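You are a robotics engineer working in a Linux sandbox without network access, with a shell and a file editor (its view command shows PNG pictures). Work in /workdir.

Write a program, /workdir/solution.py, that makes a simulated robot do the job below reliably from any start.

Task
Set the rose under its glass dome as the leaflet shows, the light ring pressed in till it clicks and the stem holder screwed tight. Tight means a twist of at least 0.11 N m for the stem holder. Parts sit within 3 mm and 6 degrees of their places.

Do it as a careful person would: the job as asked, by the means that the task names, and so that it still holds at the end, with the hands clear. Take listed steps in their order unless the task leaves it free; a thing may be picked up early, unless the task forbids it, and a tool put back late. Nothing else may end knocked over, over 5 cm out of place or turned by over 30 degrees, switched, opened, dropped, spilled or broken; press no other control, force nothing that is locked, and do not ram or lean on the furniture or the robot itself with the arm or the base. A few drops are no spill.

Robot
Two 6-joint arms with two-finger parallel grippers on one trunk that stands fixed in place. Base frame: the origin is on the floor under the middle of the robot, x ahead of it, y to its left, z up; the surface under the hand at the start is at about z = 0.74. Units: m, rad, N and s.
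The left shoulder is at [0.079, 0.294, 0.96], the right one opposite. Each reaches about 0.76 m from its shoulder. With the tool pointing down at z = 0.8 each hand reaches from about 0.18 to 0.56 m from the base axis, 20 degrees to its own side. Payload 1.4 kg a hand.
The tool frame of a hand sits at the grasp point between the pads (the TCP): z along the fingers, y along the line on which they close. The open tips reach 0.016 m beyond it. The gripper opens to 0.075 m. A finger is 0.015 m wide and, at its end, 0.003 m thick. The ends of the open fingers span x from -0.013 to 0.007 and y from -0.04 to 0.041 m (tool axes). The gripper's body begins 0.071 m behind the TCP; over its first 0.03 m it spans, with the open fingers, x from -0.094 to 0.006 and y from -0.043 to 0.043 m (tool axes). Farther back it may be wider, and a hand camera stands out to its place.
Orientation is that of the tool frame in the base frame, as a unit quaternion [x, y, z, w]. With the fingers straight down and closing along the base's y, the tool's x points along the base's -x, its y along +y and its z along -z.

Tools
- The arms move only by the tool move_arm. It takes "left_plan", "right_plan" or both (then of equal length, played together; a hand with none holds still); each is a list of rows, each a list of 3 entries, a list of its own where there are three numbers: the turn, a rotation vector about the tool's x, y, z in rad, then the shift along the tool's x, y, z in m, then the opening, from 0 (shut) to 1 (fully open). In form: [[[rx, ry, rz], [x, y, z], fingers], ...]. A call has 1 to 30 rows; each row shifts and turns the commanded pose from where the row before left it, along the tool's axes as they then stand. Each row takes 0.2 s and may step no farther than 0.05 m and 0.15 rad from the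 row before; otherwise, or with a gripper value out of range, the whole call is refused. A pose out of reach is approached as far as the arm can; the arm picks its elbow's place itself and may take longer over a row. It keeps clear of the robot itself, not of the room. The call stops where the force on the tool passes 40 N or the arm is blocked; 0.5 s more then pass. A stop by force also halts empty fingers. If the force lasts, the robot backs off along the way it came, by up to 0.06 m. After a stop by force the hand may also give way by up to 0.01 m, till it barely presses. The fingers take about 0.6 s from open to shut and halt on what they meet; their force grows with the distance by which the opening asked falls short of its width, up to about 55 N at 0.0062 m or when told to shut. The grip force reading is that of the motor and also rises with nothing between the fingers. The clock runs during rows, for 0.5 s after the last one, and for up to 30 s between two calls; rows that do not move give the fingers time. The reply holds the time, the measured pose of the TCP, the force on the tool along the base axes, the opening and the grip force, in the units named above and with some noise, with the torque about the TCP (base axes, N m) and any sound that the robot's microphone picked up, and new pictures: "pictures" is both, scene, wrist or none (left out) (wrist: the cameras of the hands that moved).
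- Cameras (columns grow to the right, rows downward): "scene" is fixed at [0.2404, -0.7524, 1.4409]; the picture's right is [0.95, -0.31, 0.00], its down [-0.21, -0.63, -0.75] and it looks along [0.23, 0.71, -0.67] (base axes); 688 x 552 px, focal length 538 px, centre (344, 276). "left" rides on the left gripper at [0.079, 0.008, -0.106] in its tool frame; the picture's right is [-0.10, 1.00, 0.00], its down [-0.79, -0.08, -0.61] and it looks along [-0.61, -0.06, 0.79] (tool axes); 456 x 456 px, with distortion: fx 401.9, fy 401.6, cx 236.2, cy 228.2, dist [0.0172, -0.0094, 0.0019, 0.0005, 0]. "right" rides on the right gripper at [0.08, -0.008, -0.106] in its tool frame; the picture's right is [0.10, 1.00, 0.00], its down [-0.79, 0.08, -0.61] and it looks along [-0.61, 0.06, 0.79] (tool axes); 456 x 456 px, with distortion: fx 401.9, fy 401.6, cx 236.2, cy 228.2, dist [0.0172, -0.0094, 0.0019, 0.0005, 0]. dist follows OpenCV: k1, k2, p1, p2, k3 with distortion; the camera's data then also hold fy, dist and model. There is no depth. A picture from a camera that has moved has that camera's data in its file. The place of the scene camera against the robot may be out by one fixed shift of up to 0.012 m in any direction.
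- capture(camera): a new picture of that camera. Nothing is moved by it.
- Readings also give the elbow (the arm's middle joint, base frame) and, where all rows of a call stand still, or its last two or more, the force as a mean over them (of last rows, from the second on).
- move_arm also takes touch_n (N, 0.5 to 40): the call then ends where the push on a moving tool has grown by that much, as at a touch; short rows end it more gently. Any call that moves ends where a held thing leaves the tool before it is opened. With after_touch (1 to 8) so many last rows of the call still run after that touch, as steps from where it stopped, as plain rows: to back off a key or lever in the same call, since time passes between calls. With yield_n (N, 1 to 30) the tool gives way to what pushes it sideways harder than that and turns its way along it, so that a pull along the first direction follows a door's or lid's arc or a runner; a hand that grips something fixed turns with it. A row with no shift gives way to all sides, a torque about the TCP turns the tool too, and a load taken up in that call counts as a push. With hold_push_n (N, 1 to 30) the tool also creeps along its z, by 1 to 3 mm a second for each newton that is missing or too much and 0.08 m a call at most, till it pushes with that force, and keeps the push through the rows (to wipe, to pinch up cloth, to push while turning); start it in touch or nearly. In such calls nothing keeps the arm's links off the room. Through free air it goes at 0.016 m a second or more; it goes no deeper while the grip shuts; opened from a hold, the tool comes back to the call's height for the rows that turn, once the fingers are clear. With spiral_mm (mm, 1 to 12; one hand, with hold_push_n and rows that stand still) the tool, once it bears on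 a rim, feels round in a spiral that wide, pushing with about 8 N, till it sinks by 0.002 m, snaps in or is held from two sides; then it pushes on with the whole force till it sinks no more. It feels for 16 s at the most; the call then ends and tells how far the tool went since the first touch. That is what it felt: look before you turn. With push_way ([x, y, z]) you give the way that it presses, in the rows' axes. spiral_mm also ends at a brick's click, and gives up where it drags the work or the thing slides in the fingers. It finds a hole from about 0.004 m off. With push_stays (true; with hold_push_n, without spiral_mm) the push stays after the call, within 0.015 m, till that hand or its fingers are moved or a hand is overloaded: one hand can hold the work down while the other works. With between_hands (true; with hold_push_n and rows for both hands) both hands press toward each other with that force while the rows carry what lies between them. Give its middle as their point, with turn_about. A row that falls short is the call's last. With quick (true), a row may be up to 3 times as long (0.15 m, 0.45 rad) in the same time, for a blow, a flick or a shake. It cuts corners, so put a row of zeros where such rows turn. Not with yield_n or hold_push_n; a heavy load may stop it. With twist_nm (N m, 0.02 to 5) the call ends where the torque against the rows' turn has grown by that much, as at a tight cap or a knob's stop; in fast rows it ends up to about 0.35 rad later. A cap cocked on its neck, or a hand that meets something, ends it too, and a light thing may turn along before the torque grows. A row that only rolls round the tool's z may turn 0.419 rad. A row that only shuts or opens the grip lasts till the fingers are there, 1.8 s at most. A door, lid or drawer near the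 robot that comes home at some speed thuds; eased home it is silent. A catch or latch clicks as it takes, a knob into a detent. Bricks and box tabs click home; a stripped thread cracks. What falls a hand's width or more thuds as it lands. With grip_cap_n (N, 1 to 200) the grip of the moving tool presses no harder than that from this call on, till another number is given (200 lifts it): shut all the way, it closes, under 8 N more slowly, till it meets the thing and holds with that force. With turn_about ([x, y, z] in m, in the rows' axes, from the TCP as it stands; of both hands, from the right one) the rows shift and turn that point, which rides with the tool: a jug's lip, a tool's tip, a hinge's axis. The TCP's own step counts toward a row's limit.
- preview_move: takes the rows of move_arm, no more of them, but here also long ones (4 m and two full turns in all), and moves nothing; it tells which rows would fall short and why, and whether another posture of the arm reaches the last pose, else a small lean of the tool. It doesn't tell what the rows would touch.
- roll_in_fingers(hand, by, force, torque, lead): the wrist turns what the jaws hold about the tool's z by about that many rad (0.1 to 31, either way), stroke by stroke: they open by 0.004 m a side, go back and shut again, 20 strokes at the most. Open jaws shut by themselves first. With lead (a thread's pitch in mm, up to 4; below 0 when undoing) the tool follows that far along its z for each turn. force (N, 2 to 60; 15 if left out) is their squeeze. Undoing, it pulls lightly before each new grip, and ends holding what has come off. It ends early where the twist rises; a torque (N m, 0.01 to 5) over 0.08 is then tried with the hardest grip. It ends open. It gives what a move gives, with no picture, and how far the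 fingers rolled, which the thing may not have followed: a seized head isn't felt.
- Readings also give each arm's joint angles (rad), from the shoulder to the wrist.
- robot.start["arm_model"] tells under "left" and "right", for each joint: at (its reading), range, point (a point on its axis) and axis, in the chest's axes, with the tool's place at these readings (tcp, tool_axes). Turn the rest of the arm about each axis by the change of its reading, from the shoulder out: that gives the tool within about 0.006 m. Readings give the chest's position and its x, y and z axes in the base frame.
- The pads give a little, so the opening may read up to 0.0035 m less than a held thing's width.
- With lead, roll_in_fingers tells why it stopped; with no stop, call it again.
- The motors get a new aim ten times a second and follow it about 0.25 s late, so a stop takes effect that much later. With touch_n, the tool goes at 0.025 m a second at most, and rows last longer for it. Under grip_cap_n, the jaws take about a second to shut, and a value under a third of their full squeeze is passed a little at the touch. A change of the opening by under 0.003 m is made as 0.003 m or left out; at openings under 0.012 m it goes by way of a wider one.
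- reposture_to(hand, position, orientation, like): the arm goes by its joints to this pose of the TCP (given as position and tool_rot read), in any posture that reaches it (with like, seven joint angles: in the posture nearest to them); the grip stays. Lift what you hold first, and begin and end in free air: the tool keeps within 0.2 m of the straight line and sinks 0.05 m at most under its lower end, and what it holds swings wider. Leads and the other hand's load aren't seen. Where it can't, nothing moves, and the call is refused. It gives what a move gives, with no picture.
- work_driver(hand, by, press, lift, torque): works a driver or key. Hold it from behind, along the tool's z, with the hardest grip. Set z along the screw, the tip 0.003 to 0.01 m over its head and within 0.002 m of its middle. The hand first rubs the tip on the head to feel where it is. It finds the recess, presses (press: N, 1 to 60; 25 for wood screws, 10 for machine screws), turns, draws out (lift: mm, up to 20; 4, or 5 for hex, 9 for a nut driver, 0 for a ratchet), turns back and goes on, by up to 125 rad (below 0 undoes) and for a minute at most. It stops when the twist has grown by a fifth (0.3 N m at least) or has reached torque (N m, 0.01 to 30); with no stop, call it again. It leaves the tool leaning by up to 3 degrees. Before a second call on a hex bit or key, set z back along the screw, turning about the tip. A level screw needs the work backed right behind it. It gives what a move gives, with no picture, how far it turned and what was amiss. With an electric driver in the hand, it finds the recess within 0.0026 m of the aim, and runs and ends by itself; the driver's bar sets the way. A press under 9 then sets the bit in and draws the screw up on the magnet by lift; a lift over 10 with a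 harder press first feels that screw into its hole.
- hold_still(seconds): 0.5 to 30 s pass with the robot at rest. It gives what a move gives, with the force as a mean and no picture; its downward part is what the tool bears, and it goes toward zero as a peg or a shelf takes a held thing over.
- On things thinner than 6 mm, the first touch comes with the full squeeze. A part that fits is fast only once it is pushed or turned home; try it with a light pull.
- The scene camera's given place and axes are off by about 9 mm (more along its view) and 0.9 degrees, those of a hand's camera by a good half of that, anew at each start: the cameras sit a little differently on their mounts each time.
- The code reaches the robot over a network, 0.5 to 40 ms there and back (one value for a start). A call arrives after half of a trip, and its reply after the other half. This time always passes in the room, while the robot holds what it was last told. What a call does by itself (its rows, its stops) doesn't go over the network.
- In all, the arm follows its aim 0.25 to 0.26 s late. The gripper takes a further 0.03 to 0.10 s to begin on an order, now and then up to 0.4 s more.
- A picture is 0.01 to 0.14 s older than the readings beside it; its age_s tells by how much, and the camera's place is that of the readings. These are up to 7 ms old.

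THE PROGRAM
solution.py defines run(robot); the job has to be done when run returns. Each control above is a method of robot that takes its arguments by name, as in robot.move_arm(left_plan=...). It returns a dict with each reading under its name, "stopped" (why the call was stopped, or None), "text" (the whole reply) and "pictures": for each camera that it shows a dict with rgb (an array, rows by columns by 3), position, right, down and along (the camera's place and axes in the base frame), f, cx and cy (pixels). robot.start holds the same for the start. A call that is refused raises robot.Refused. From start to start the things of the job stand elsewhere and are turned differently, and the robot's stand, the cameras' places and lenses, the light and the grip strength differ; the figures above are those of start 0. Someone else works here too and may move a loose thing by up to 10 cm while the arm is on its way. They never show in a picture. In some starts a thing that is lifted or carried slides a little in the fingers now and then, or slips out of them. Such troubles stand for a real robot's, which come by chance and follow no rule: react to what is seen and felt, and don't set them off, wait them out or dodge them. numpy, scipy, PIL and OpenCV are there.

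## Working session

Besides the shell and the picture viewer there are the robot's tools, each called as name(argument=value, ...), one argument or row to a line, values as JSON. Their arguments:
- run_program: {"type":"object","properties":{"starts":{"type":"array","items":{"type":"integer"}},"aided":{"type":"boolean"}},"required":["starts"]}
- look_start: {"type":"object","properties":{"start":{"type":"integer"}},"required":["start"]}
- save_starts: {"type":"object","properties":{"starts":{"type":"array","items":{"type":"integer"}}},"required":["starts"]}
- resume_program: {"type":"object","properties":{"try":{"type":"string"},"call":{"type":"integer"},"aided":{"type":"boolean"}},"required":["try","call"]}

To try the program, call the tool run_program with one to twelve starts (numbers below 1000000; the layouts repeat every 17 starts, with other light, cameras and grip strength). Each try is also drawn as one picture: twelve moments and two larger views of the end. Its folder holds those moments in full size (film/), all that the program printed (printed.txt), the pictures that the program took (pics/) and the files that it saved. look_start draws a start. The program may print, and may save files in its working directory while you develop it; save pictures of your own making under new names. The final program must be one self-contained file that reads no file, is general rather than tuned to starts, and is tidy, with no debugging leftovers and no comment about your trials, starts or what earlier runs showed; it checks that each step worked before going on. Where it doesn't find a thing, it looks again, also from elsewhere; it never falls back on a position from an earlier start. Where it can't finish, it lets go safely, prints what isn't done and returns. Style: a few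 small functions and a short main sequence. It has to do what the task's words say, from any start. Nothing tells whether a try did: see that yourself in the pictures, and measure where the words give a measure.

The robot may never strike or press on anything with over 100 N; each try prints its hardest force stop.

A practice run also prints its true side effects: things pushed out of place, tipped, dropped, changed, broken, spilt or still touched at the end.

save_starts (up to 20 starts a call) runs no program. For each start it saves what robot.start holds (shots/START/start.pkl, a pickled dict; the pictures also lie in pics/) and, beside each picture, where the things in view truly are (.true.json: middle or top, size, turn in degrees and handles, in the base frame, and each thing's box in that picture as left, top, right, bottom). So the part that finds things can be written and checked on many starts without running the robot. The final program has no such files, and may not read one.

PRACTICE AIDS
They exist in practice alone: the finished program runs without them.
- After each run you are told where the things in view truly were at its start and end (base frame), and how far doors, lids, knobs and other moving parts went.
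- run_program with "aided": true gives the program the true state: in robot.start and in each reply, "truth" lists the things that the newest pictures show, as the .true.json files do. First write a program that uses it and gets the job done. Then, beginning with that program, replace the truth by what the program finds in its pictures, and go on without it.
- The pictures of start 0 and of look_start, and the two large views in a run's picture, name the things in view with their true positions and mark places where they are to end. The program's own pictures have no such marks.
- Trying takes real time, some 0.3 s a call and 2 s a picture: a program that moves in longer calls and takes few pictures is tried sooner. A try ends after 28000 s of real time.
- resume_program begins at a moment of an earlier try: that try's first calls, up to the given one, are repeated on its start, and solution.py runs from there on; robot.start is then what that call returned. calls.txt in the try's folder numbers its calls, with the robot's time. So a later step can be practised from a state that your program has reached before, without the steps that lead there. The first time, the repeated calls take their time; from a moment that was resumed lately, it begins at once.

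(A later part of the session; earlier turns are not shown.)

```bash
cd /workdir && cat src/g_bench.py src/h_plan.py
```

```text
# ---------------------------------------------------------------- looking and moving about

PARKED = np.array([0.6, -0.3, 0.4, -0.1, 0, 0])

# Tool poses of the first look round: outward turn of the arm, reach, height, tilt and roll.
STATIONS = [(15, 0.25, 0.98, 5, 0), (15, 0.37, 0.98, 15, -35), (0, 0.44, 0.98, 15, -35), (-15, 0.44, 0.98, 15, -35),
            (0, 0.44, 0.98, 15, 35), (0, 0.37, 0.98, 5, 35), (-15, 0.25, 0.98, 15, 70), (-15, 0.25, 0.98, 5, 105),
            (-30, 0.37, 0.95, 15, 35), (-60, 0.25, 0.98, 15, 70), (0, 0.37, 0.98, 5, -105), (30, 0.25, 0.95, 5, -105)]


def station(hand, outward, reach, height, tilt, roll):
    return hand.solve(at(*shoulder(hand.side)[:2], height) @ rz(radians(outward) * hand.side) @ at(reach)
                      @ pointing(radians(roll) * hand.side, radians(tilt)))[0]


def parked(hand):
    return PARKED * (hand.side, 1, 1, 1, 1, 1)


def postures_facing(hand, target, distances):
    """Joint readings at which a hand's camera has a point in sight, ahead of the fingers."""
    yaw, tilt, side, distance = combinations(around(15), radians(np.arange(-20, 51, 10)), radians([-20, 0, 20]), distances)
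    facing = pointing(yaw, tilt) @ rx(side) @ CAMERA[hand.name]
    facing[:, :3, 3] = target
    q, room = hand.solve(facing @ at(0, 0.17 * distance, -distance) @ inv(CAMERA[hand.name]))
    return q[room > 0.08], distance[room > 0.08]


def gaps(hand, q, width, obstacles):
    """The free space round the fingers, and round the rest of an arm, at some joint readings."""
    centres, radii = hand.balls(q, width)
    free, height = obstacles.distance(centres), centres[..., 2] - TABLE
    free[..., :20] += 0.003
    height[..., :4] += 0.005
    gap = np.minimum(free, height) - radii
    return gap[..., :20].min(-1), gap[..., 20:].min(-1)


def gap_to_arm(hand, points, radii=0):
    """The free space between an arm as it stands and each of some sets of points or balls."""
    centres, own = hand.balls(hand.q, hand.width)
    return ((cdist(points.reshape(-1, 3), centres) - own).min(1).reshape(points.shape[:-1]) - radii).min(-1)


def least_gap(hand, q, obstacles):
    return np.minimum(np.minimum(*gaps(hand, q, hand.width, obstacles)),
                      gap_to_arm(hand.other, *hand.balls(q, hand.width)) - 0.015)


def calibrate_hand(hand, views):
    """Calibrate a hand on the plinth, from some views and from more that it takes high above the table."""
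    for view in views[1::3]:
        sight_fingers(view)
    calibrate([hand], [])
    plinth = make_things()["plinth"]
    for view in views:
        view.place()
        track(view, plinth, [], 20)
    for _ in range(3):
        q, distance = postures_facing(hand, plinth.pose[:3, 3] if plinth.places else (0.5, 0, TABLE),
                                      np.arange(0.25, 0.5, 0.03))
        centres, radii = hand.balls(q, STROKE)
        high = ((centres[..., 2] - radii).min(1) > 0.925) & (norm(centres[..., :2], axis=-1).max(1) < 0.66)
        high &= (centres[:, :36, 0].min(1) > 0.17) & (q[:, 2] < 0.7)
        q, distance = q[high], distance[high]
        chosen, weighted = [distance.argmin()], q * (2, 1, 1, 1.5, 1.5, 1)
        for _ in range(5):
            chosen.append((cdist(weighted, weighted[chosen]).min(1) - 6 * distance).argmax())
        views += [hand.look_from(posture) for posture in sorted(q[chosen], key=lambda posture: posture[5])]
        sighted = [view for view in views[-6:] if track(view, plinth, [], 20)]
        if len(sighted) >= 4:
            calibrate([hand], [plinth.place])
            misses = [hand.camera(s.q) @ s.seen[:, 3] - plinth.pose[:, 3] for s in plinth.place.sightings]
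            if np.percentile(norm(misses, axis=1), 70) < 0.005:
                return
            plinth.place.sightings, hand.trim[:9] = [], 0
    raise Trouble(f"the {hand.name} camera did not get a steady sight of the plinth")


class Bench:
    """Both hands, and all that is known about the table."""

    def __init__(self, robot):
        left, right = self.hands = Hand(robot, "left"), Hand(robot, "right")
        left.other, right.other = right, left
        self.things = make_things()
        self.plinth, self.top, self.clutter = self.things["plinth"], None, None

    def survey(self):
        """Look over the table with each hand, calibrate both and map what stands there."""
        views = []
        for hand in self.hands:
            hand.other.follow([parked(hand.other)])
            own = [hand.look_from(station(hand, *where)) for where in STATIONS]
            calibrate_hand(hand, own)
            views += own
        for view in views:
            view.place()
        self.top = table_top(views)
        for view in views:
            self.study(view)
        calibrate(self.hands, [thing.place for thing in self.known()])
        for view in views:
            view.place()
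        self.clutter = clutter_heights(views, self.solids(), self.top)

    def known(self, *without):
        return [thing for thing in self.things.values() if thing.known and thing not in without]

    def solids(self, *without):
        """All known things that no hand holds, and their stands."""
        return ([solid for thing in self.known(*without) if thing.carrier not in self.hands for solid in thing.solids()]
                + [solid for thing in self.known() for solid in thing.stand_solids()])

    def obstacles(self, *without):
        return Obstacles(self.clutter, self.solids(*without))

    def study(self, view):
        """Bring the places of all loose things up to date; the plate stands with its face to the front."""
        for thing in self.things.values():
            if not thing.carrier:
                track(view, thing, self.known(thing))
        for place in self.things["plate"].places:
            if place.spot[:2, 1] @ backwards(self.top) < 0:
                place.spot = place.spot @ rz(np.pi)
        view.solids = self.solids()

    def travel(self, hand, goal):
        """Take an arm to some joint readings, rising and drawing back as far as things in the way ask for."""
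        def corners(q):
            T = hand.frames(q)[6]
            up, back = combinations((0.03, 0.07, 0.12, 0.16), (0, 0.07, 0.14))
            raised, room = hand.solve(at(-back * np.cos(q[0]), -back * np.sin(q[0]), up) @ T)
            folded = [np.clip(q + np.multiply(k, (0, -1, 0.5, 0, 0, 0)), LOWEST + 0.1, HIGHEST - 0.1) for k in (0.3, 0.7)]
            return np.vstack([q, raised[room > 0.03], folded, np.r_[q[0], PARKED[1:]], np.r_[q[0], -0.3, -0.1, -0.1, 0, 0]])

        def way(start, end, count):
            q = np.linspace(*np.broadcast_arrays(start, end), count)
            if not heavy:
                return q, 0
            tools = hand.frames(q)[6]
            upright = rz(heading((tools @ hand.load.offset)[..., :3, 0])) @ inv(hand.load.offset)
            upright[..., :3, 3] = tools[..., :3, 3]
            q, room = hand.solve(upright)
            return q, (room < 0.02).any(0)

        def cost(start, end, count):
            q, barred = way(start, end, count)
            gap, strain = least_gap(hand, q, obstacles) - barred, 0
            if hand.load:
                T = hand.frames(q)[6] @ hand.load.offset
                points = apply(T, hand.load.corners[::len(hand.load.corners) // 100 + 1])
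                gap = np.minimum(gap, np.minimum(obstacles.distance(points), points[..., 2] - TABLE).min(-1))
                strain = (T[..., 2, 3] - TABLE).mean(0) * 6
            danger = np.maximum(1 - gap / 0.035, 0) ** 3 + 3 * (gap < 0.004)
            return norm((end - start) * (1, 1, 1, 0.6, 0.5, 0.3), axis=-1) + 4 * danger.max(0) + 8 * danger.mean(0) + strain, gap.min(0)

        obstacles, first, last, heavy = self.obstacles(), corners(hand.q), corners(goal), hand.load and hand.load.name in HEAVY
        (out, _), (over, gap), (down, _) = cost(hand.q, first, 8), cost(first[:, None], last, 30), cost(last, goal, 8)
        i, j = np.unravel_index((0.4 * out[:, None] + over + 0.4 * down).argmin(), over.shape)
        if gap[i, j] <= 0:
            raise Trouble(f"no free way for the {hand.name} arm")
        for start, end in pairwise([hand.q] + [first[i]] * int(i > 0) + [last[j]] + [goal] * int(j > 0)):
            hand.follow(way(start, end, 2 + int(heavy and np.abs(end - start).sum() / 0.1 or 0))[0][1:], 0.02 if hand.load else 0.035)

    def park(self, hand):
        if np.abs(hand.q - parked(hand)).max() > 0.1:
            self.travel(hand, parked(hand))
        if not hand.load and hand.opening < 1:
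            hand.open(STROKE)

    def viewpoint(self, hand, target, distance, shun=(), elevation=0.8):
        """Joint readings with a free sight of a point, from another side than the cameras at `shun`."""
        obstacles, (q, far) = self.obstacles(), postures_facing(hand, target, distance + np.arange(0, 0.2, 0.035))
        cameras = hand.camera(q)
        way = (cameras[:, :3, 3] - target) / norm(cameras[:, :3, 3] - target, axis=1, keepdims=True)
        sight = target + way[:, None] * np.linspace(0.05, distance, 12)[:, None]
        score = 60 * (np.minimum(gap_to_arm(hand.other, sight), 0.025) + np.minimum(obstacles.distance(sight).min(1), 0.01)) - 4 * far
        score -= np.abs(np.arcsin(way[:, 2]) - elevation) + 0.1 * np.abs(q[:, 4:]).sum(1) + 0.7 * np.abs(cameras[:, 2, 0])
        for eye in shun:
            score -= 2.5 * (way @ (eye - target) / norm(eye - target)) ** 4
        free = (least_gap(hand, q, obstacles) > 0.03) & (gap_to_arm(hand.other, *hand.balls(q, hand.width)) > 0.075)
        if not free.any():
            raise Trouble(f"no viewpoint for the {hand.name} camera")
        return q[free][score[free].argmax()]

    def look_at(self, hand, target, distance=0.24, **wishes):
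        self.travel(hand, self.viewpoint(hand, target, distance, **wishes))
        return hand.look()

    def find(self, thing):
        """Search the table for a thing, from changing sides, beginning where it was last seen."""
        spots = GROUND[25::50, 25::50][self.top[25::50, 25::50] > 0]
        spots = spots[cdist(spots, [shoulder(1)[:2], shoulder(-1)[:2]]).min(1) < 0.72]
        last, eyes = thing.last_seen[:2, 3], []
        for k, spot in enumerate([last] * 3 + sorted(spots, key=lambda spot: norm(spot - last))):
            if thing.known:
                return
            spot = thing.pose[:2, 3] if thing.places and k % 3 else spot
            hand = self.hands[int(spot[1] < 0.15 * (-1) ** k)]
            with suppress(Trouble):
                self.park(hand.other)
                view = self.look_at(hand, np.r_[spot, TABLE], 0.27, shun=eyes[-3:], elevation=1.0)
                eyes.append(view.pose[:3, 3])
                self.study(view)
        if not thing.known:
            raise Trouble(f"the {thing.name} is nowhere to be seen")


# ---------------------------------------------------------------- choosing grips and ways

class Grip:
    """A tool pose on a part: the pads close on its axis at a height, from a yaw and with a tilt,
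    and the tips reach `depth` beyond it; it may be rolled, or set off along the yaw (mm and degrees)."""

    def __init__(self, height, width, opening, yaw, tilt, merit=1.0, depth=5, roll=0, offset=0):
        self.pose = (rz(radians(yaw)) @ at(offset / 1000, 0, height / 1000) @ pointing(0, radians(tilt))
                     @ rz(radians(roll)) @ at(-0.002, 0, depth / 1000 - 0.016))
        self.width, self.opening, self.merit = width / 1000, opening / 1000, merit


class Handling:
    """How a part is handled: the turn in degrees that leaves it the same, the squeeze, its seat on
    the plinth, the heights above that (mm) at which it is lined up, and its grips."""

    def __init__(self, period, force, seat, stages, grips):
        self.tilt = 0.05 if period == 180 else 2
        self.turns, self.force, self.seat, self.grips = rz(around(period)), force, seat, grips
        *self.stages, self.entry, self.proud = np.array(stages) / 1000
        self.lift = max(self.stages[0], 0.03)
        self.stages = [height for height in self.stages if height < 0.1]


def easy(tilt, best=10):
    return 1 - abs(tilt - best) / 120


TILTS = (-15, 0, 15, 25, 35, 42, 47, 52)
HEAVY, SOFT = ("plinth", "dome"), ("moss", "sprig", "rose")
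HANDLING = {
    "plinth": Handling(360, 55, None, (30, 0, 0),
                       [Grip(44, 5, 30, yaw, tilt, easy(2 * tilt, 0)) for yaw in range(0, 360, 20) for tilt in (0, 15, 30, 42, 52)]),
    "ring": Handling(15, 15, at(z=0.024), (42, 4, 1), [Grip(10, 58, 75, 0, tilt, easy(tilt)) for tilt in TILTS]),
    "moss": Handling(15, 4, at(z=0.024), (43, 29, 0), [Grip(19, 38, 56, 0, tilt, easy(tilt)) for tilt in TILTS]),
    "holder": Handling(15, 30, at(z=0.048), (22, 5, 4),
                       [Grip(25, 13.5, 36, 0, tilt, 0.5 if tilt else 1) for tilt in (0, 30, -33, -40, 48, 55, 62, 70, 85, 105)]
                       + [Grip(6, 25.8, 44, 0, tilt, 0.45) for tilt in (-70, -90, -105, -125, 125, 140, 150)]
                       + [Grip(6, 25.8, 46, 0, 140, 0.15, roll=roll) for roll in (-30, 30)]
                       + [Grip(17, 34, 50, 0, tilt, 0.15, 3, roll) for tilt in (95, 110) for roll in (-90, 90)]),
    "sprig": Handling(180, 9, at(z=0.059), (38, 24, 0),
                      [Grip(13, 21, 42, yaw, tilt, easy(tilt) * (1 if min(yaw, 180 - yaw) < 25 else 0.5))
                       for yaw in range(0, 180, 20) for tilt in TILTS]),
    "rose": Handling(15, 4, at(z=0.060), (38, 20, 0),
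                     [Grip(62, 40, 62, 0, tilt, easy(abs(tilt), 62)) for tilt in (-110, -90, -70, -55, -45, 50, 56, 62, 68, 74, 90, 110, 130)]),
    "dome": Handling(15, 55, at(z=0.021), (152, 64, 18, 8, 0),
                     [Grip(158, 21, 50, 0, tilt, easy(tilt, 50), 6 + tilt / 10) for tilt in (20, 30, 40, 50, 60, 70)]),
    "plate": Handling(360, 15, at(0, -0.056, 0.029), (24, 7, 0),
                      [Grip(19, 40, 54, 90, tilt) for tilt in (48, 54)]
                      + [Grip(21, 3, 10, yaw, -47, 0.5, offset=13) for yaw in (0, 180)])}
STEEPEST = {"holder": 0.1, "sprig": 0.75}  # the most that a grip may be tilted to seat these parts
FLANGE_GRIP = Grip(9, 25.8, 50, 0, 0)


def ease(hand, thing, poses, grip, obstacles):
    """How well a hand can hold a thing at and above some poses, for each of its turns: 0 to 1."""
    handling = HANDLING[thing.name]
    tools = poses[..., None, :, :] @ handling.turns @ grip.pose
    score = np.maximum(1 - np.abs(tools[..., 2, 1]) * (1.8 if thing.name == "rose" else 3.5), 0)
    for height in (0, handling.lift):
        q, room = hand.solve(at(z=height) @ tools[score > 0])
        marks = np.clip((room - 0.02) / 0.3, 0, 1) * (1 - 0.12 * np.abs(q[:, 4:]).sum(1))
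        fingers, rest = gaps(hand, q[marks > 0], grip.opening, obstacles)
        fingers += 0.01 * (thing.name == "plate")  # its grips clear the dome by less than the map can tell
        marks[marks > 0] *= np.clip(fingers / 0.008, 0, 1) ** 0.7 * np.clip((rest - 0.002) / 0.025, 0, 1) ** 0.7
        score[score > 0] = np.minimum(score[score > 0], marks)
    return score


def access(bench, thing, *without):
    """How well a thing could be taken with the best grip, if some others were out of the way."""
    obstacles = bench.obstacles(thing, *without)
    return max(grip.merit * ease(hand, thing, thing.pose, grip, obstacles).max()
               for hand in bench.hands for grip in HANDLING[thing.name].grips)


def free_spots(bench, thing, step):
    """Spots on the table where a thing fits, and how roomy they are: 0 to 1."""
    bare = (bench.obstacles(thing).layers[0] == 0) & (bench.top > 0)
    spare = cv2.distanceTransform(bare.astype(np.uint8), cv2.DIST_L2, 5)[::step, ::step] * CELL - thing.radius
    spots = GROUND[::step, ::step]
    reach = np.minimum(*[norm(spots - shoulder(side)[:2], axis=-1) for side in (1, -1)])
    good = (spare > 0.008) & (reach < 0.58) & (np.abs(spots[..., 1]) < 0.45)
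    return at(*spots[good].T, TABLE), np.minimum(spare[good] / 0.03, 1)


def stopovers(bench, thing):
    """Where a thing can be put down on its way: the pose it is let go in, the one it ends in, and their merit."""
    if thing.stand:
        home = (thing.place.spot @ thing.place.rest[0])[None]
        return home, home, np.ones(1)
    spots, merit = free_spots(bench, thing, 9)
    best = np.argsort(0.5 * norm(spots[:, :2, 3] - (0.38, 0), axis=1) - merit)[:80:2]
    let_go, ends, merits = [], [], []
    for rest, period in thing.rests:
        tipped = thing.name == "holder" and not period
        for yaw in radians(np.arange(0, 360 if tipped else max(period, 1), 30)):
            ends.append(spots[best] @ rz(yaw) @ rest)
            let_go.append(ends[-1] @ at(z=0.0034) @ ry(0.26) if tipped else ends[-1])
            merits.append(merit[best])
    return np.concatenate(let_go), np.concatenate(ends), np.concatenate(merits)


def plan(bench, thing, goals):
    """The next move of a thing towards any of some poses, by way of the table if need be.

    Gives the hand, the grip, the poses at which the thing is taken and let go, and whether that is a goal.
    """
    handling, obstacles = HANDLING[thing.name], bench.obstacles(thing)
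    if thing.carrier in bench.hands:
        options, taking = [(thing.carrier, thing.grip)], np.ones((1, 1))
    else:
        options = [(hand, grip) for hand in bench.hands for grip in handling.grips]
        taking = np.array([grip.merit * ease(hand, thing, thing.pose, grip, obstacles) for hand, grip in options])

    def seating(options):
        return np.array([ease(hand, thing, goals, grip, obstacles).max(-1) * (np.pi - lean(grip.pose) < STEEPEST.get(thing.name, 4))
                         for hand, grip in options])

    targets, worth = goals, seating(options)
    if (taking.max(1) * worth.max(1)).max() < 0.06 and not thing.stand:
        let_go, ends, merit = stopovers(bench, thing)
        everyone = [(hand, grip) for hand in bench.hands for grip in handling.grips]
        putting = np.array([ease(hand, thing, let_go, grip, obstacles).max(-1) for hand, grip in everyone]) * merit
        picking = np.array([ease(hand, thing, ends, grip, obstacles).max(-1) * grip.merit for hand, grip in everyone])
        onward = last = seating(everyone).max(1)
        for _ in range(2):
            value = putting * 0.15 * (picking * onward[:, None]).max(0)
            onward = np.maximum(last, value.max(1))
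        targets, worth = np.concatenate([goals, let_go]), np.c_[worth, value[[everyone.index(o) for o in options]]]
    total = taking.max(1)[:, None] * worth
    if not total.any():
        raise Trouble(f"no way to move the {thing.name}")
    k, target = np.unravel_index(total.argmax(), total.shape)
    hand, grip = options[k]
    landing = targets[target] @ handling.turns[ease(hand, thing, targets[target], grip, obstacles).argmax()]
    return hand, grip, thing.pose @ handling.turns[taking[k].argmax()], landing, target < len(goals)


ORDER = ["ring", "moss", "holder", "sprig", "rose", "dome", "plate"]


def choose_site(bench):
    """Poses for the plinth at which the hands can best fit all the parts, the nearer the better."""
    plinth, (spots, merit) = bench.plinth, free_spots(bench, bench.plinth, 5)
    spots, merit = np.concatenate([[at(*plinth.pose[:3, 3])], spots]), np.r_[1, merit]
    farther = cdist(spots[:, :2, 3], [shoulder(1)[:2], shoulder(-1)[:2]]).max(1)
    merit *= np.exp(-2 * norm(spots[:, :3, 3] - plinth.pose[:3, 3], axis=1) - 7 * np.maximum(farther - 0.48, 0))
    yaws = heading(plinth.pose[:3, 0]) + around(15)
    score = merit[:, None] * (0.85 + 0.15 * np.cos(around(15)))
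    for name in ("holder", "plate", "dome", "rose", "ring", "moss"):
        best = np.argsort(-score.max(1))[:400 if name == "holder" else 60]
        spots, score, part, handling = spots[best], score[best], bench.things[name], HANDLING[name]
        obstacles = bench.obstacles(plinth, *[bench.things[other] for other in ORDER[:ORDER.index(name) + 1]])
        seats = spots[:, None] @ rz(yaws if name == "plate" else yaws[:1]) @ handling.seat
        marks = 0
        for hand in bench.hands:
            for grip in handling.grips[:1 if name == "holder" else None]:
                taking = grip.merit * ease(hand, part, part.pose, grip, obstacles).max()
                if name == "holder":
                    marks = np.maximum(marks, ease(hand, part, seats, grip, obstacles).mean(-1) ** 1.5)
                elif taking or name != "plate":
                    marks = np.maximum(marks, max(taking, 0.08 * (name != "plate")) * ease(hand, part, seats, grip, obstacles).max(-1))
        score = score * marks
    if not score.any():
        raise Trouble("no room for the plinth within reach")
    k, yaw = np.nonzero(score > 0.85 * score.max())
    return spots[k] @ rz(yaws[yaw])
```

```bash
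cd /workdir && cat src/i_work.py src/j_build.py
```

```text
# ---------------------------------------------------------------- handling the parts

def measure(views, thing, guess, spread, extra=(), behind=(), reaches=(14, 10, 6, 4, 3, 3)):
    """Fit a thing near a guess; the spread is along and about the base's axes. Soft things give in a grip."""
    frame, shaped, give = at(*apply(guess, thing.corners.mean(0))), guess, 0
    if thing.name in SOFT and isinstance(thing.carrier, Hand):
        squeeze = thing.grip.pose @ np.diag([0, 1, 0, 0]) @ inv(thing.grip.pose)
        shaped = guess @ (np.eye(4) + min(thing.carrier.width / thing.grip.width - 1, 0) * squeeze)
        give = 0.05 * inv(frame) @ guess @ squeeze @ inv(guess) @ frame
    shape = [(material, apply(inv(frame) @ shaped, corners)) for material, corners in thing.shape + list(extra)]
    fit = Fit(views, shape, frame, spread, reaches, behind, give)
    fit.pose, fit.drawn = fit.pose @ inv(frame) @ guess, fit.drawn @ inv(frame) @ shaped
    return fit


def check_hold(hand):
    thing = hand.load
    if not -(0.007 if thing.name in SOFT else 0.003) < hand.width - thing.grip.width < 0.003:
        thing.last_seen, thing.carrier, hand.load = thing.pose, None, None
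        raise Trouble(f"the {thing.name} is not in the fingers")


def review_hold(hand):
    """See how a thing lies in the fingers now."""
    check_hold(hand)
    thing, view = hand.load, hand.look()
    tilt = HANDLING[thing.name].tilt
    fit = measure([view], thing, thing.pose, (2, 2, 2, tilt, tilt, 3), reaches=(30, 20, 14, 10, 6, 4, 3, 3))
    note(thing.name + " in hand", view, fit, thing.pose)
    if fit.count > 25 and fit.share > 0.4:
        thing.offset = inv(hand.pose) @ fit.pose


def locate(bench, hand, thing, guess):
    """Make sure of where a thing lies, with the camera of the hand that is over it."""
    view = hand.look()
    stand = [] if thing.carrier else [(material, apply(inv(guess) @ thing.place.spot, corners)) for material, corners in thing.stand]
    fit = measure([view], thing, guess, (5, 5, 2, 0.3, 0.3, 5), stand)
    note(thing.name, view, fit, guess)
    if fit.share < 0.5 or fit.count < 25 or norm((fit.pose - guess) @ np.r_[thing.corners.mean(0), 1]) > 0.012:
        bench.study(view)
        raise Trouble(f"the {thing.name} is not where it was seen")
    return fit.pose


def pick(bench, thing, hand, grip, source):
    """Come over a thing, make sure of where it is, and lift it."""
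    handling = HANDLING[thing.name]
    rise = handling.lift if thing.carrier else 0.03
    bench.park(hand.other)
    hand.open(grip.opening)
    hover = at(z=0.035) @ source @ grip.pose
    bench.travel(hand, hand.solve(hover)[0])
    hand.settle(hover, 0.002)
    source = locate(bench, hand, thing, source)
    hand.slide(at(z=0.02) @ source @ grip.pose)
    hand.lower(source @ grip.pose)
    hand.shut(handling.force)
    offset = inv(hand.pose) @ source
    thing.offset = at(y=-(offset @ grip.pose)[1, 3]) @ offset
    thing.carrier, thing.grip, hand.load = hand, grip, thing
    thing.places = thing.places if thing.stand else []
    note_grip(hand)
    check_hold(hand)
    hand.slide(at(z=rise) @ hand.pose, within=0.003)
    check_hold(hand)


def let_go(hand, rise):
    thing = hand.load
    hand.open(thing.grip.opening)
    thing.last_seen, thing.carrier, hand.load = thing.pose, None, None
    hand.slide(at(z=rise) @ hand.pose, within=0.004)


def set_down(bench, thing, landing):
    """Put what a hand holds on the table."""
    hand = thing.carrier
    bench.park(hand.other)
    bench.travel(hand, hand.solve(at(z=0.025) @ landing @ inv(thing.offset))[0])
    review_hold(hand)
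    hand.slide(at(z=0.012) @ landing @ inv(thing.offset))
    hand.lower(at(z=-0.001) @ landing @ inv(thing.offset), 12 if thing.name in HEAVY else 5)
    rest = min(thing.rests, key=lambda rest: abs(lean(rest[0]) - lean(landing)))
    spot = at(*apply(thing.pose, inv(rest[0])[:3, 3])) @ rz(heading(thing.pose[:3, 2] if rest[0][2, 2] < 0.5 else thing.pose[:3, 0]))
    let_go(hand, 0.035)
    thing.places = thing.places or [Place(spot, rest, 45)]
    bench.study(hand.look())


def put_aside(bench, thing):
    """Put what a hand holds down wherever that is easy."""
    spots, _, merit = stopovers(bench, thing)
    marks = ease(thing.carrier, thing, spots, thing.grip, bench.obstacles(thing)) * merit[:, None]
    if not marks.any():
        raise Trouble(f"no room to put down the {thing.name}")
    k, turned = np.unravel_index(marks.argmax(), marks.shape)
    set_down(bench, thing, spots[k] @ HANDLING[thing.name].turns[turned])


def draw_nearer(bench, thing):
    """Set the shut fingertips, held flat, on a thing that no grip reaches, and slide it towards the arm."""
    hand = min(bench.hands, key=lambda hand: norm(shoulder(hand.side) - thing.pose[:3, 3]))
    body, obstacles = thing.solids()[0], bench.obstacles(thing)
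    inward = heading(shoulder(hand.side) - body.mean(0))
    tools = at(*body[:, :2].mean(0), body[:, 2].max()) @ pointing(inward + np.pi, 1.06) @ rz([-1.5, 1.5]) @ at(-0.002, 0, -0.013)
    q, room = hand.solve(tools)
    ease_of_reach = np.minimum(room, 10 * gaps(hand, q, 0, obstacles)[1])
    if ease_of_reach.max() < 0.02:
        raise Trouble(f"the {thing.name} is out of reach")
    ways = np.array([(np.cos(a), np.sin(a), 0) for a in inward + radians([0, -15, 15, -30, 30, -45, 45])])
    swept = thing.corners[::5] @ thing.pose[:3, :3].T + thing.pose[:3, 3] + ways[:, None, None] * [[[0.025]], [[0.05]], [[0.075]]]
    way = ways[np.minimum(obstacles.distance(swept).min((1, 2)), 0.012).argmax()]
    touch = tools[ease_of_reach.argmax()]
    bench.park(hand.other)
    hand.open(0)
    bench.travel(hand, hand.solve(at(z=0.03) @ touch)[0])
    hand.settle(at(z=0.03) @ touch, 0.002)
    touch = at(*(locate(bench, hand, thing, thing.pose) - thing.pose)[:3, 3]) @ touch
    hand.lower(at(z=-0.008) @ touch, 2.5)
    start = hand.pose
    for k in range(15):
        hand.advance(at(*0.005 * k * way) @ start, at(*0.005 * (k + 1) * way) @ start)
    hand.slide(at(z=0.035) @ hand.pose, within=0.004)
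    thing.last_seen, thing.places = at(*0.07 * way) @ thing.pose, []


def make_reachable(bench, thing):
    """Move the part that keeps the hands from a thing, or else the thing itself."""
    loose = [other for other in bench.known(thing) if other.name in ORDER[:-1] and not other.carrier and access(bench, other) > 0.02]
    blocker = max(loose, key=lambda other: access(bench, thing, other), default=None)
    if not blocker or access(bench, thing, blocker) < 0.03:
        return draw_nearer(bench, thing)
    spots, merit = free_spots(bench, blocker, 5)
    for other, distance in ((thing, 0.25), (bench.plinth, 0.22)):
        merit *= np.minimum(norm(spots[:, :3, 3] - other.pose[:3, 3], axis=1) / distance, 1) ** 3
    best = np.argsort(norm(spots[:, :3, 3] - blocker.pose[:3, 3], axis=1) - merit)[:15]
    set_down(bench, blocker, bring(bench, blocker, spots[best] @ pose(blocker.place.spot[:3, :3], (0, 0, 0)) @ blocker.place.rest[0]))


def bring(bench, thing, goals):
    """Get a thing into a hand that can take it to one of some poses; gives that pose."""
    for _ in range(10):
        bench.find(thing)
        if thing.carrier not in bench.hands and access(bench, thing) < 0.02:
            log("unreachable", thing.name)
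            make_reachable(bench, thing)
            continue
        hand, grip, source, landing, final = plan(bench, thing, goals)
        log("plan", thing.name, hand.name, HANDLING[thing.name].grips.index(grip), np.degrees(np.pi - lean(grip.pose)).round(), landing[:2, 3], final)
        if not hand.load:
            pick(bench, thing, hand, grip, source)
        elif final:
            return landing
        else:
            set_down(bench, thing, landing)
    raise Trouble(f"the {thing.name} could not be brought near")
# ---------------------------------------------------------------- building on the plinth

def sight_plinth(bench, view):
    """Fit the plinth, and the ring in it, in a view."""
    plinth, ring = bench.plinth, bench.things["ring"]
    built = [("black", apply(ring.offset, ring.corners))] * (ring.carrier is plinth)
    hiding = [solid for thing in bench.known() if thing.carrier and thing.name != "dome" and not (built and thing is ring)
              for solid in thing.solids()]
    fit = measure([view], plinth, plinth.pose, (4, 4, 2, 0.3, 0.3, 3), built, hiding)
    note("plinth", view, fit, plinth.pose)
    return fit.pose if fit.count * fit.share > 22 else None


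def sight_part(bench, part, hand, wanted):
    """Measure a part on or over the plinth in so many views that show the plinth too.

    The first is the hand's own; the other hand's camera goes round for more.
    """
    plinth, views, eyes = bench.plinth, [], []
    for looker in [hand] + [hand.other] * 4:
        if looker is not hand:
            target = (apply(part.pose, (0, 0, 0.01)) + apply(plinth.pose, (0, 0, 0.03))) / 2
            bench.travel(looker, bench.viewpoint(looker, target, 0.27 if part.name == "dome" else 0.22, eyes, 0.55))
        view = looker.look()
        seen = sight_plinth(bench, view)
        if seen is not None or looker is not hand:
            eyes.append(view.pose[:3, 3])
        if seen is not None:
            if looker is hand:
                plinth.place.spot = seen
            view.pose = plinth.pose @ inv(seen) @ view.pose
            views.append(view)
        if len(views) == wanted:
            break
    if len(views) < wanted:
        bench.study(view)
        raise Trouble("the plinth is not where it was seen")
    tilt = HANDLING[part.name].tilt if part.carrier is hand or part.name == "rose" else 0.05
    fit = max((measure(views, part, at(*depth * views[0].pose[:3, 2]) @ part.pose, (3, 3, 3, tilt, tilt, 3))
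               for depth in (0, -0.005, 0.005)), key=lambda fit: fit.count)
    for view in views: note(part.name + " part", view, fit, part.pose)
    if fit.count < 25 or fit.count * fit.share < 12:
        if part.carrier is plinth:
            part.last_seen, part.carrier, part.places = part.pose, None, []
        raise Trouble(f"the {part.name} is not where it should be")
    part.offset = inv(part.carrier.pose) @ fit.pose


PROBES = np.array([(0, 0), (1.5, 0), (-0.8, 1.3), (-0.8, -1.3), (0.9, 1.6), (-1.8, 0), (0.9, -1.6)]) / 1000


def seat(bench, part, goal):
    """Line up what a hand holds and lower it to a pose on the plinth; where it catches, try a little aside."""
    hand, handling = part.carrier, HANDLING[part.name]

    def above(height):
        return at(z=height) @ bench.plinth.pose @ goal @ inv(part.offset)

    bench.park(hand.other)
    bench.travel(hand, hand.solve(above(handling.lift))[0])
    review_hold(hand)
    hand.slide(above(handling.lift), within=0.002)
    for height in handling.stages:
        hand.lower(above(height))
        hand.play([])
        sight_part(bench, part, hand, 2)
        log("miss", mm(inv(bench.plinth.pose @ goal) @ part.pose), true_rel(part.name))
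        hand.settle(above(height), 0.002)
    for x, y in PROBES:
        left = hand.lower(at(x, y) @ above(0), 4, handling.entry)
        if 0.003 < left < handling.entry - 0.005:
            left = hand.lower(at(x, y) @ above(0), 4, 1)
        log("down", x, y, mm(inv(bench.plinth.pose @ goal) @ part.pose), hand.force)
        if left < max(handling.proud + 0.0035, handling.entry / 3):
            return
        hand.slide(at(x, y) @ above(handling.entry + 0.007), within=0.002)
    raise Trouble(f"the {part.name} did not go in")


def leave(bench, part):
    """Count what a hand holds as part of the plinth."""
    part.carrier.load, part.offset, part.carrier = None, inv(bench.plinth.pose) @ part.pose, bench.plinth


def sits(bench, part, proud=0.0):
    """Whether a part is in its seat, or at most so far above it."""
    if part.carrier is not bench.plinth:
        return False
    miss = min(inv(HANDLING[part.name].seat @ HANDLING[part.name].turns) @ part.offset, key=lambda T: -T[0, 0])
    return (norm(miss[:2, 3]) < 0.0025 and miss[2, 3] < proud + 0.002 and lean(miss) < radians(5)
            and abs(heading(miss[:3, 0])) < radians(5 if len(HANDLING[part.name].turns) < 3 else 8))


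def press_ring(bench, hand):
    """Push the ring home with the two fingertips."""
    ring, tool = bench.things["ring"], pose(hand.pose[:3, :3], (0, 0, 0))
    tips = apply(tool, FINGERTIP)
    weights = np.exp(-(tips[:, 2] - tips[:, 2].min()) / 0.001)
    touch = at(*apply(bench.plinth.pose, (0, 0, 0.038)) - (*weights @ tips[:, :2] / weights.sum(), tips[:, 2].min())) @ tool
    hand.open(0.046)
    hand.settle(at(z=0.02) @ touch, 0.002)
    hand.lower(at(z=0.003) @ touch)
    hand.heard.clear()
    while not hand.heard and hand.force[2] < 34 and hand.pose[2, 3] > touch[2, 3] - 0.012:
        hand.shift(np.r_[0.2 * (touch - hand.pose)[:2, 3], -0.001])
        trace(hand, touch, 0.001)
    log("press", hand.heard, hand.force, (hand.pose - touch)[:3, 3] * 1e3)
    clicked = bool(hand.heard)
    hand.slide(at(z=0.03) @ touch, within=0.004)
    if not clicked:
        raise Trouble("the ring did not click")
    ring.offset = HANDLING["ring"].seat


def stroke(bench, hand):
    """The longest clockwise run of turns through which a hand can take the holder on its stud."""
    holder, handling = bench.things["holder"], HANDLING["holder"]
    axis = at(*(bench.plinth.pose @ handling.seat)[:3, 3])
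    free = np.tile(ease(hand, holder, axis, FLANGE_GRIP, bench.obstacles(holder)) > 0.1, 2)
    run = max(np.split(np.arange(len(free)), np.flatnonzero(np.diff(free)) + 1), key=lambda run: free[run].sum())
    if free[run].sum() < 5:
        raise Trouble("no room to turn the holder")
    return radians(15 * run[::-1])


def twist(hand, centre, angles, idle):
    """Turn what the fingers hold clockwise about an upright axis; tells whether it has come tight.

    `idle` gathers the torques that are read while it runs freely.
    """
    def step(angle):
        nonlocal tool
        last, tool = tool, at(*centre) @ rz(angle) @ at(*-centre) @ tool
        hand.advance(last, at(*0.5 * (last - hand.pose)[:2, 3]) @ tool)
        return hand.reply[hand.name + "_wrist_torque"][2]

    tool = hand.pose
    for angle in np.diff(angles):
        idle.append(step(angle))
        if idle[-1] > np.median(idle) + 0.13:
            more = [step(-0.04) for _ in range(3)]
            log("rise", idle[-1], more, np.median(idle))
            if np.mean(more) > np.median(idle) + 0.16:
                return True
    return False


def screw_holder(bench, hand):
    """Screw the holder down by its flange, stroke by stroke, until the twist rises."""
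    holder, angles, idle = bench.things["holder"], stroke(bench, hand), [0.03] * 5
    for _ in range(int(40 / np.ptp(angles)) + 2):
        now = heading((hand.pose @ inv(FLANGE_GRIP.pose))[:3, 0])
        now += 2 * np.pi * np.round((angles.mean() - now) / (2 * np.pi))
        hand.open(FLANGE_GRIP.opening)
        hand.follow(hand.solve(at(*holder.pose[:3, 3] + (0, 0, 0.012)) @ rz(np.linspace(now, angles[0], 10)) @ FLANGE_GRIP.pose)[0])
        sight_part(bench, holder, hand, 1)
        hand.lower(at(*holder.pose[:3, 3]) @ rz(angles[0]) @ FLANGE_GRIP.pose)
        hand.shut(40)
        if not sits(bench, holder, 0.001):
            hand.lower(at(z=-0.006) @ hand.pose, 3, 1)
        tight = twist(hand, holder.pose[:3, 3], angles, idle)
        log("stroke", np.round(np.array(idle[-len(angles) + 1:]) * 100).astype(int), mm(holder.offset)[:3], true_rel("holder"))
        if tight:
            hand.open(FLANGE_GRIP.opening)
            hand.slide(at(z=0.035) @ hand.pose, within=0.004)
            bench.study(hand.look())
            sight_part(bench, holder, hand, 1)
            return
    raise Trouble("the holder does not come tight")


def install(bench, part):
    """Put a part in its seat, make it fast and check it."""
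    handling = HANDLING[part.name]
    if not sits(bench, part, handling.proud):
        goal = inv(bench.plinth.pose) @ bring(bench, part, bench.plinth.pose[None] @ handling.seat)
        hand = part.fitter = part.carrier
        if part.name == "holder":
            angles = stroke(bench, hand)
            goal = inv(bench.plinth.pose) @ at(*(bench.plinth.pose @ goal)[:3, 3]) @ rz(angles[0])
        seat(bench, part, goal)
        leave(bench, part)
        part.offset = goal if part.name != 'holder' else at(*part.offset[:3, 3])
        if part.name == "holder":
            bench.park(hand.other)
            twist(hand, part.pose[:3, 3], angles, [0.03] * 5)
        else:
            hand.open(part.grip.opening)
            hand.slide(at(z=0.03) @ hand.pose, within=0.004)
            if part.name != "ring":
                sight_part(bench, part, hand, 2)
    if part.name == "ring":
        press_ring(bench, part.fitter)
    if part.name == "holder":
        screw_holder(bench, part.fitter)
    log("SAT", part.name, mm(inv(handling.seat) @ part.offset), sits(bench, part), true_rel(part.name))
    if not sits(bench, part):
        raise Trouble(f"the {part.name} does not sit right")


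def move_plinth(bench, plinth):
    """Stand the plinth where the hands can reach all its seats."""
    bench.find(plinth)
    sites = choose_site(bench)
    if np.abs(inv(plinth.pose) @ sites - np.eye(4)).max((1, 2)).min() > 0.01 or plinth.carrier:
        set_down(bench, plinth, bring(bench, plinth, sites))


def back_off(bench):
    """After a step that went wrong: see what the hands still hold, and lift them clear."""
    for hand in bench.hands:
        with suppress(Trouble):
            if hand.load:
                check_hold(hand)
        with suppress(Trouble):
            if not hand.load:
                hand.open(max(hand.width + 0.012, 0.04))
            if hand.load or least_gap(hand, hand.q, bench.obstacles()) < 0.02:
                hand.slide(at(z=0.03) @ hand.pose, within=0.005)


def persist(bench, step, thing):
    """Try a step until it has worked; if it keeps failing, with a fresh grip."""
    for attempt in range(8):
        try:
            for hand in bench.hands:
                if hand.load and (hand.load is not thing or attempt % 3 == 2):
                    put_aside(bench, hand.load)
            return step(bench, thing)
        except Trouble as trouble:
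            print(f"Trying again: {trouble}")
            log("AGAIN", trouble)
            back_off(bench)
    raise Trouble(f"the {thing.name} could not be put in its place")


def clear_away(bench):
    """End with empty hands, clear of the work."""
    for hand in bench.hands:
        with suppress(Trouble):
            if hand.load:
                put_aside(bench, hand.load)
        with suppress(Trouble):
            bench.park(hand)
```

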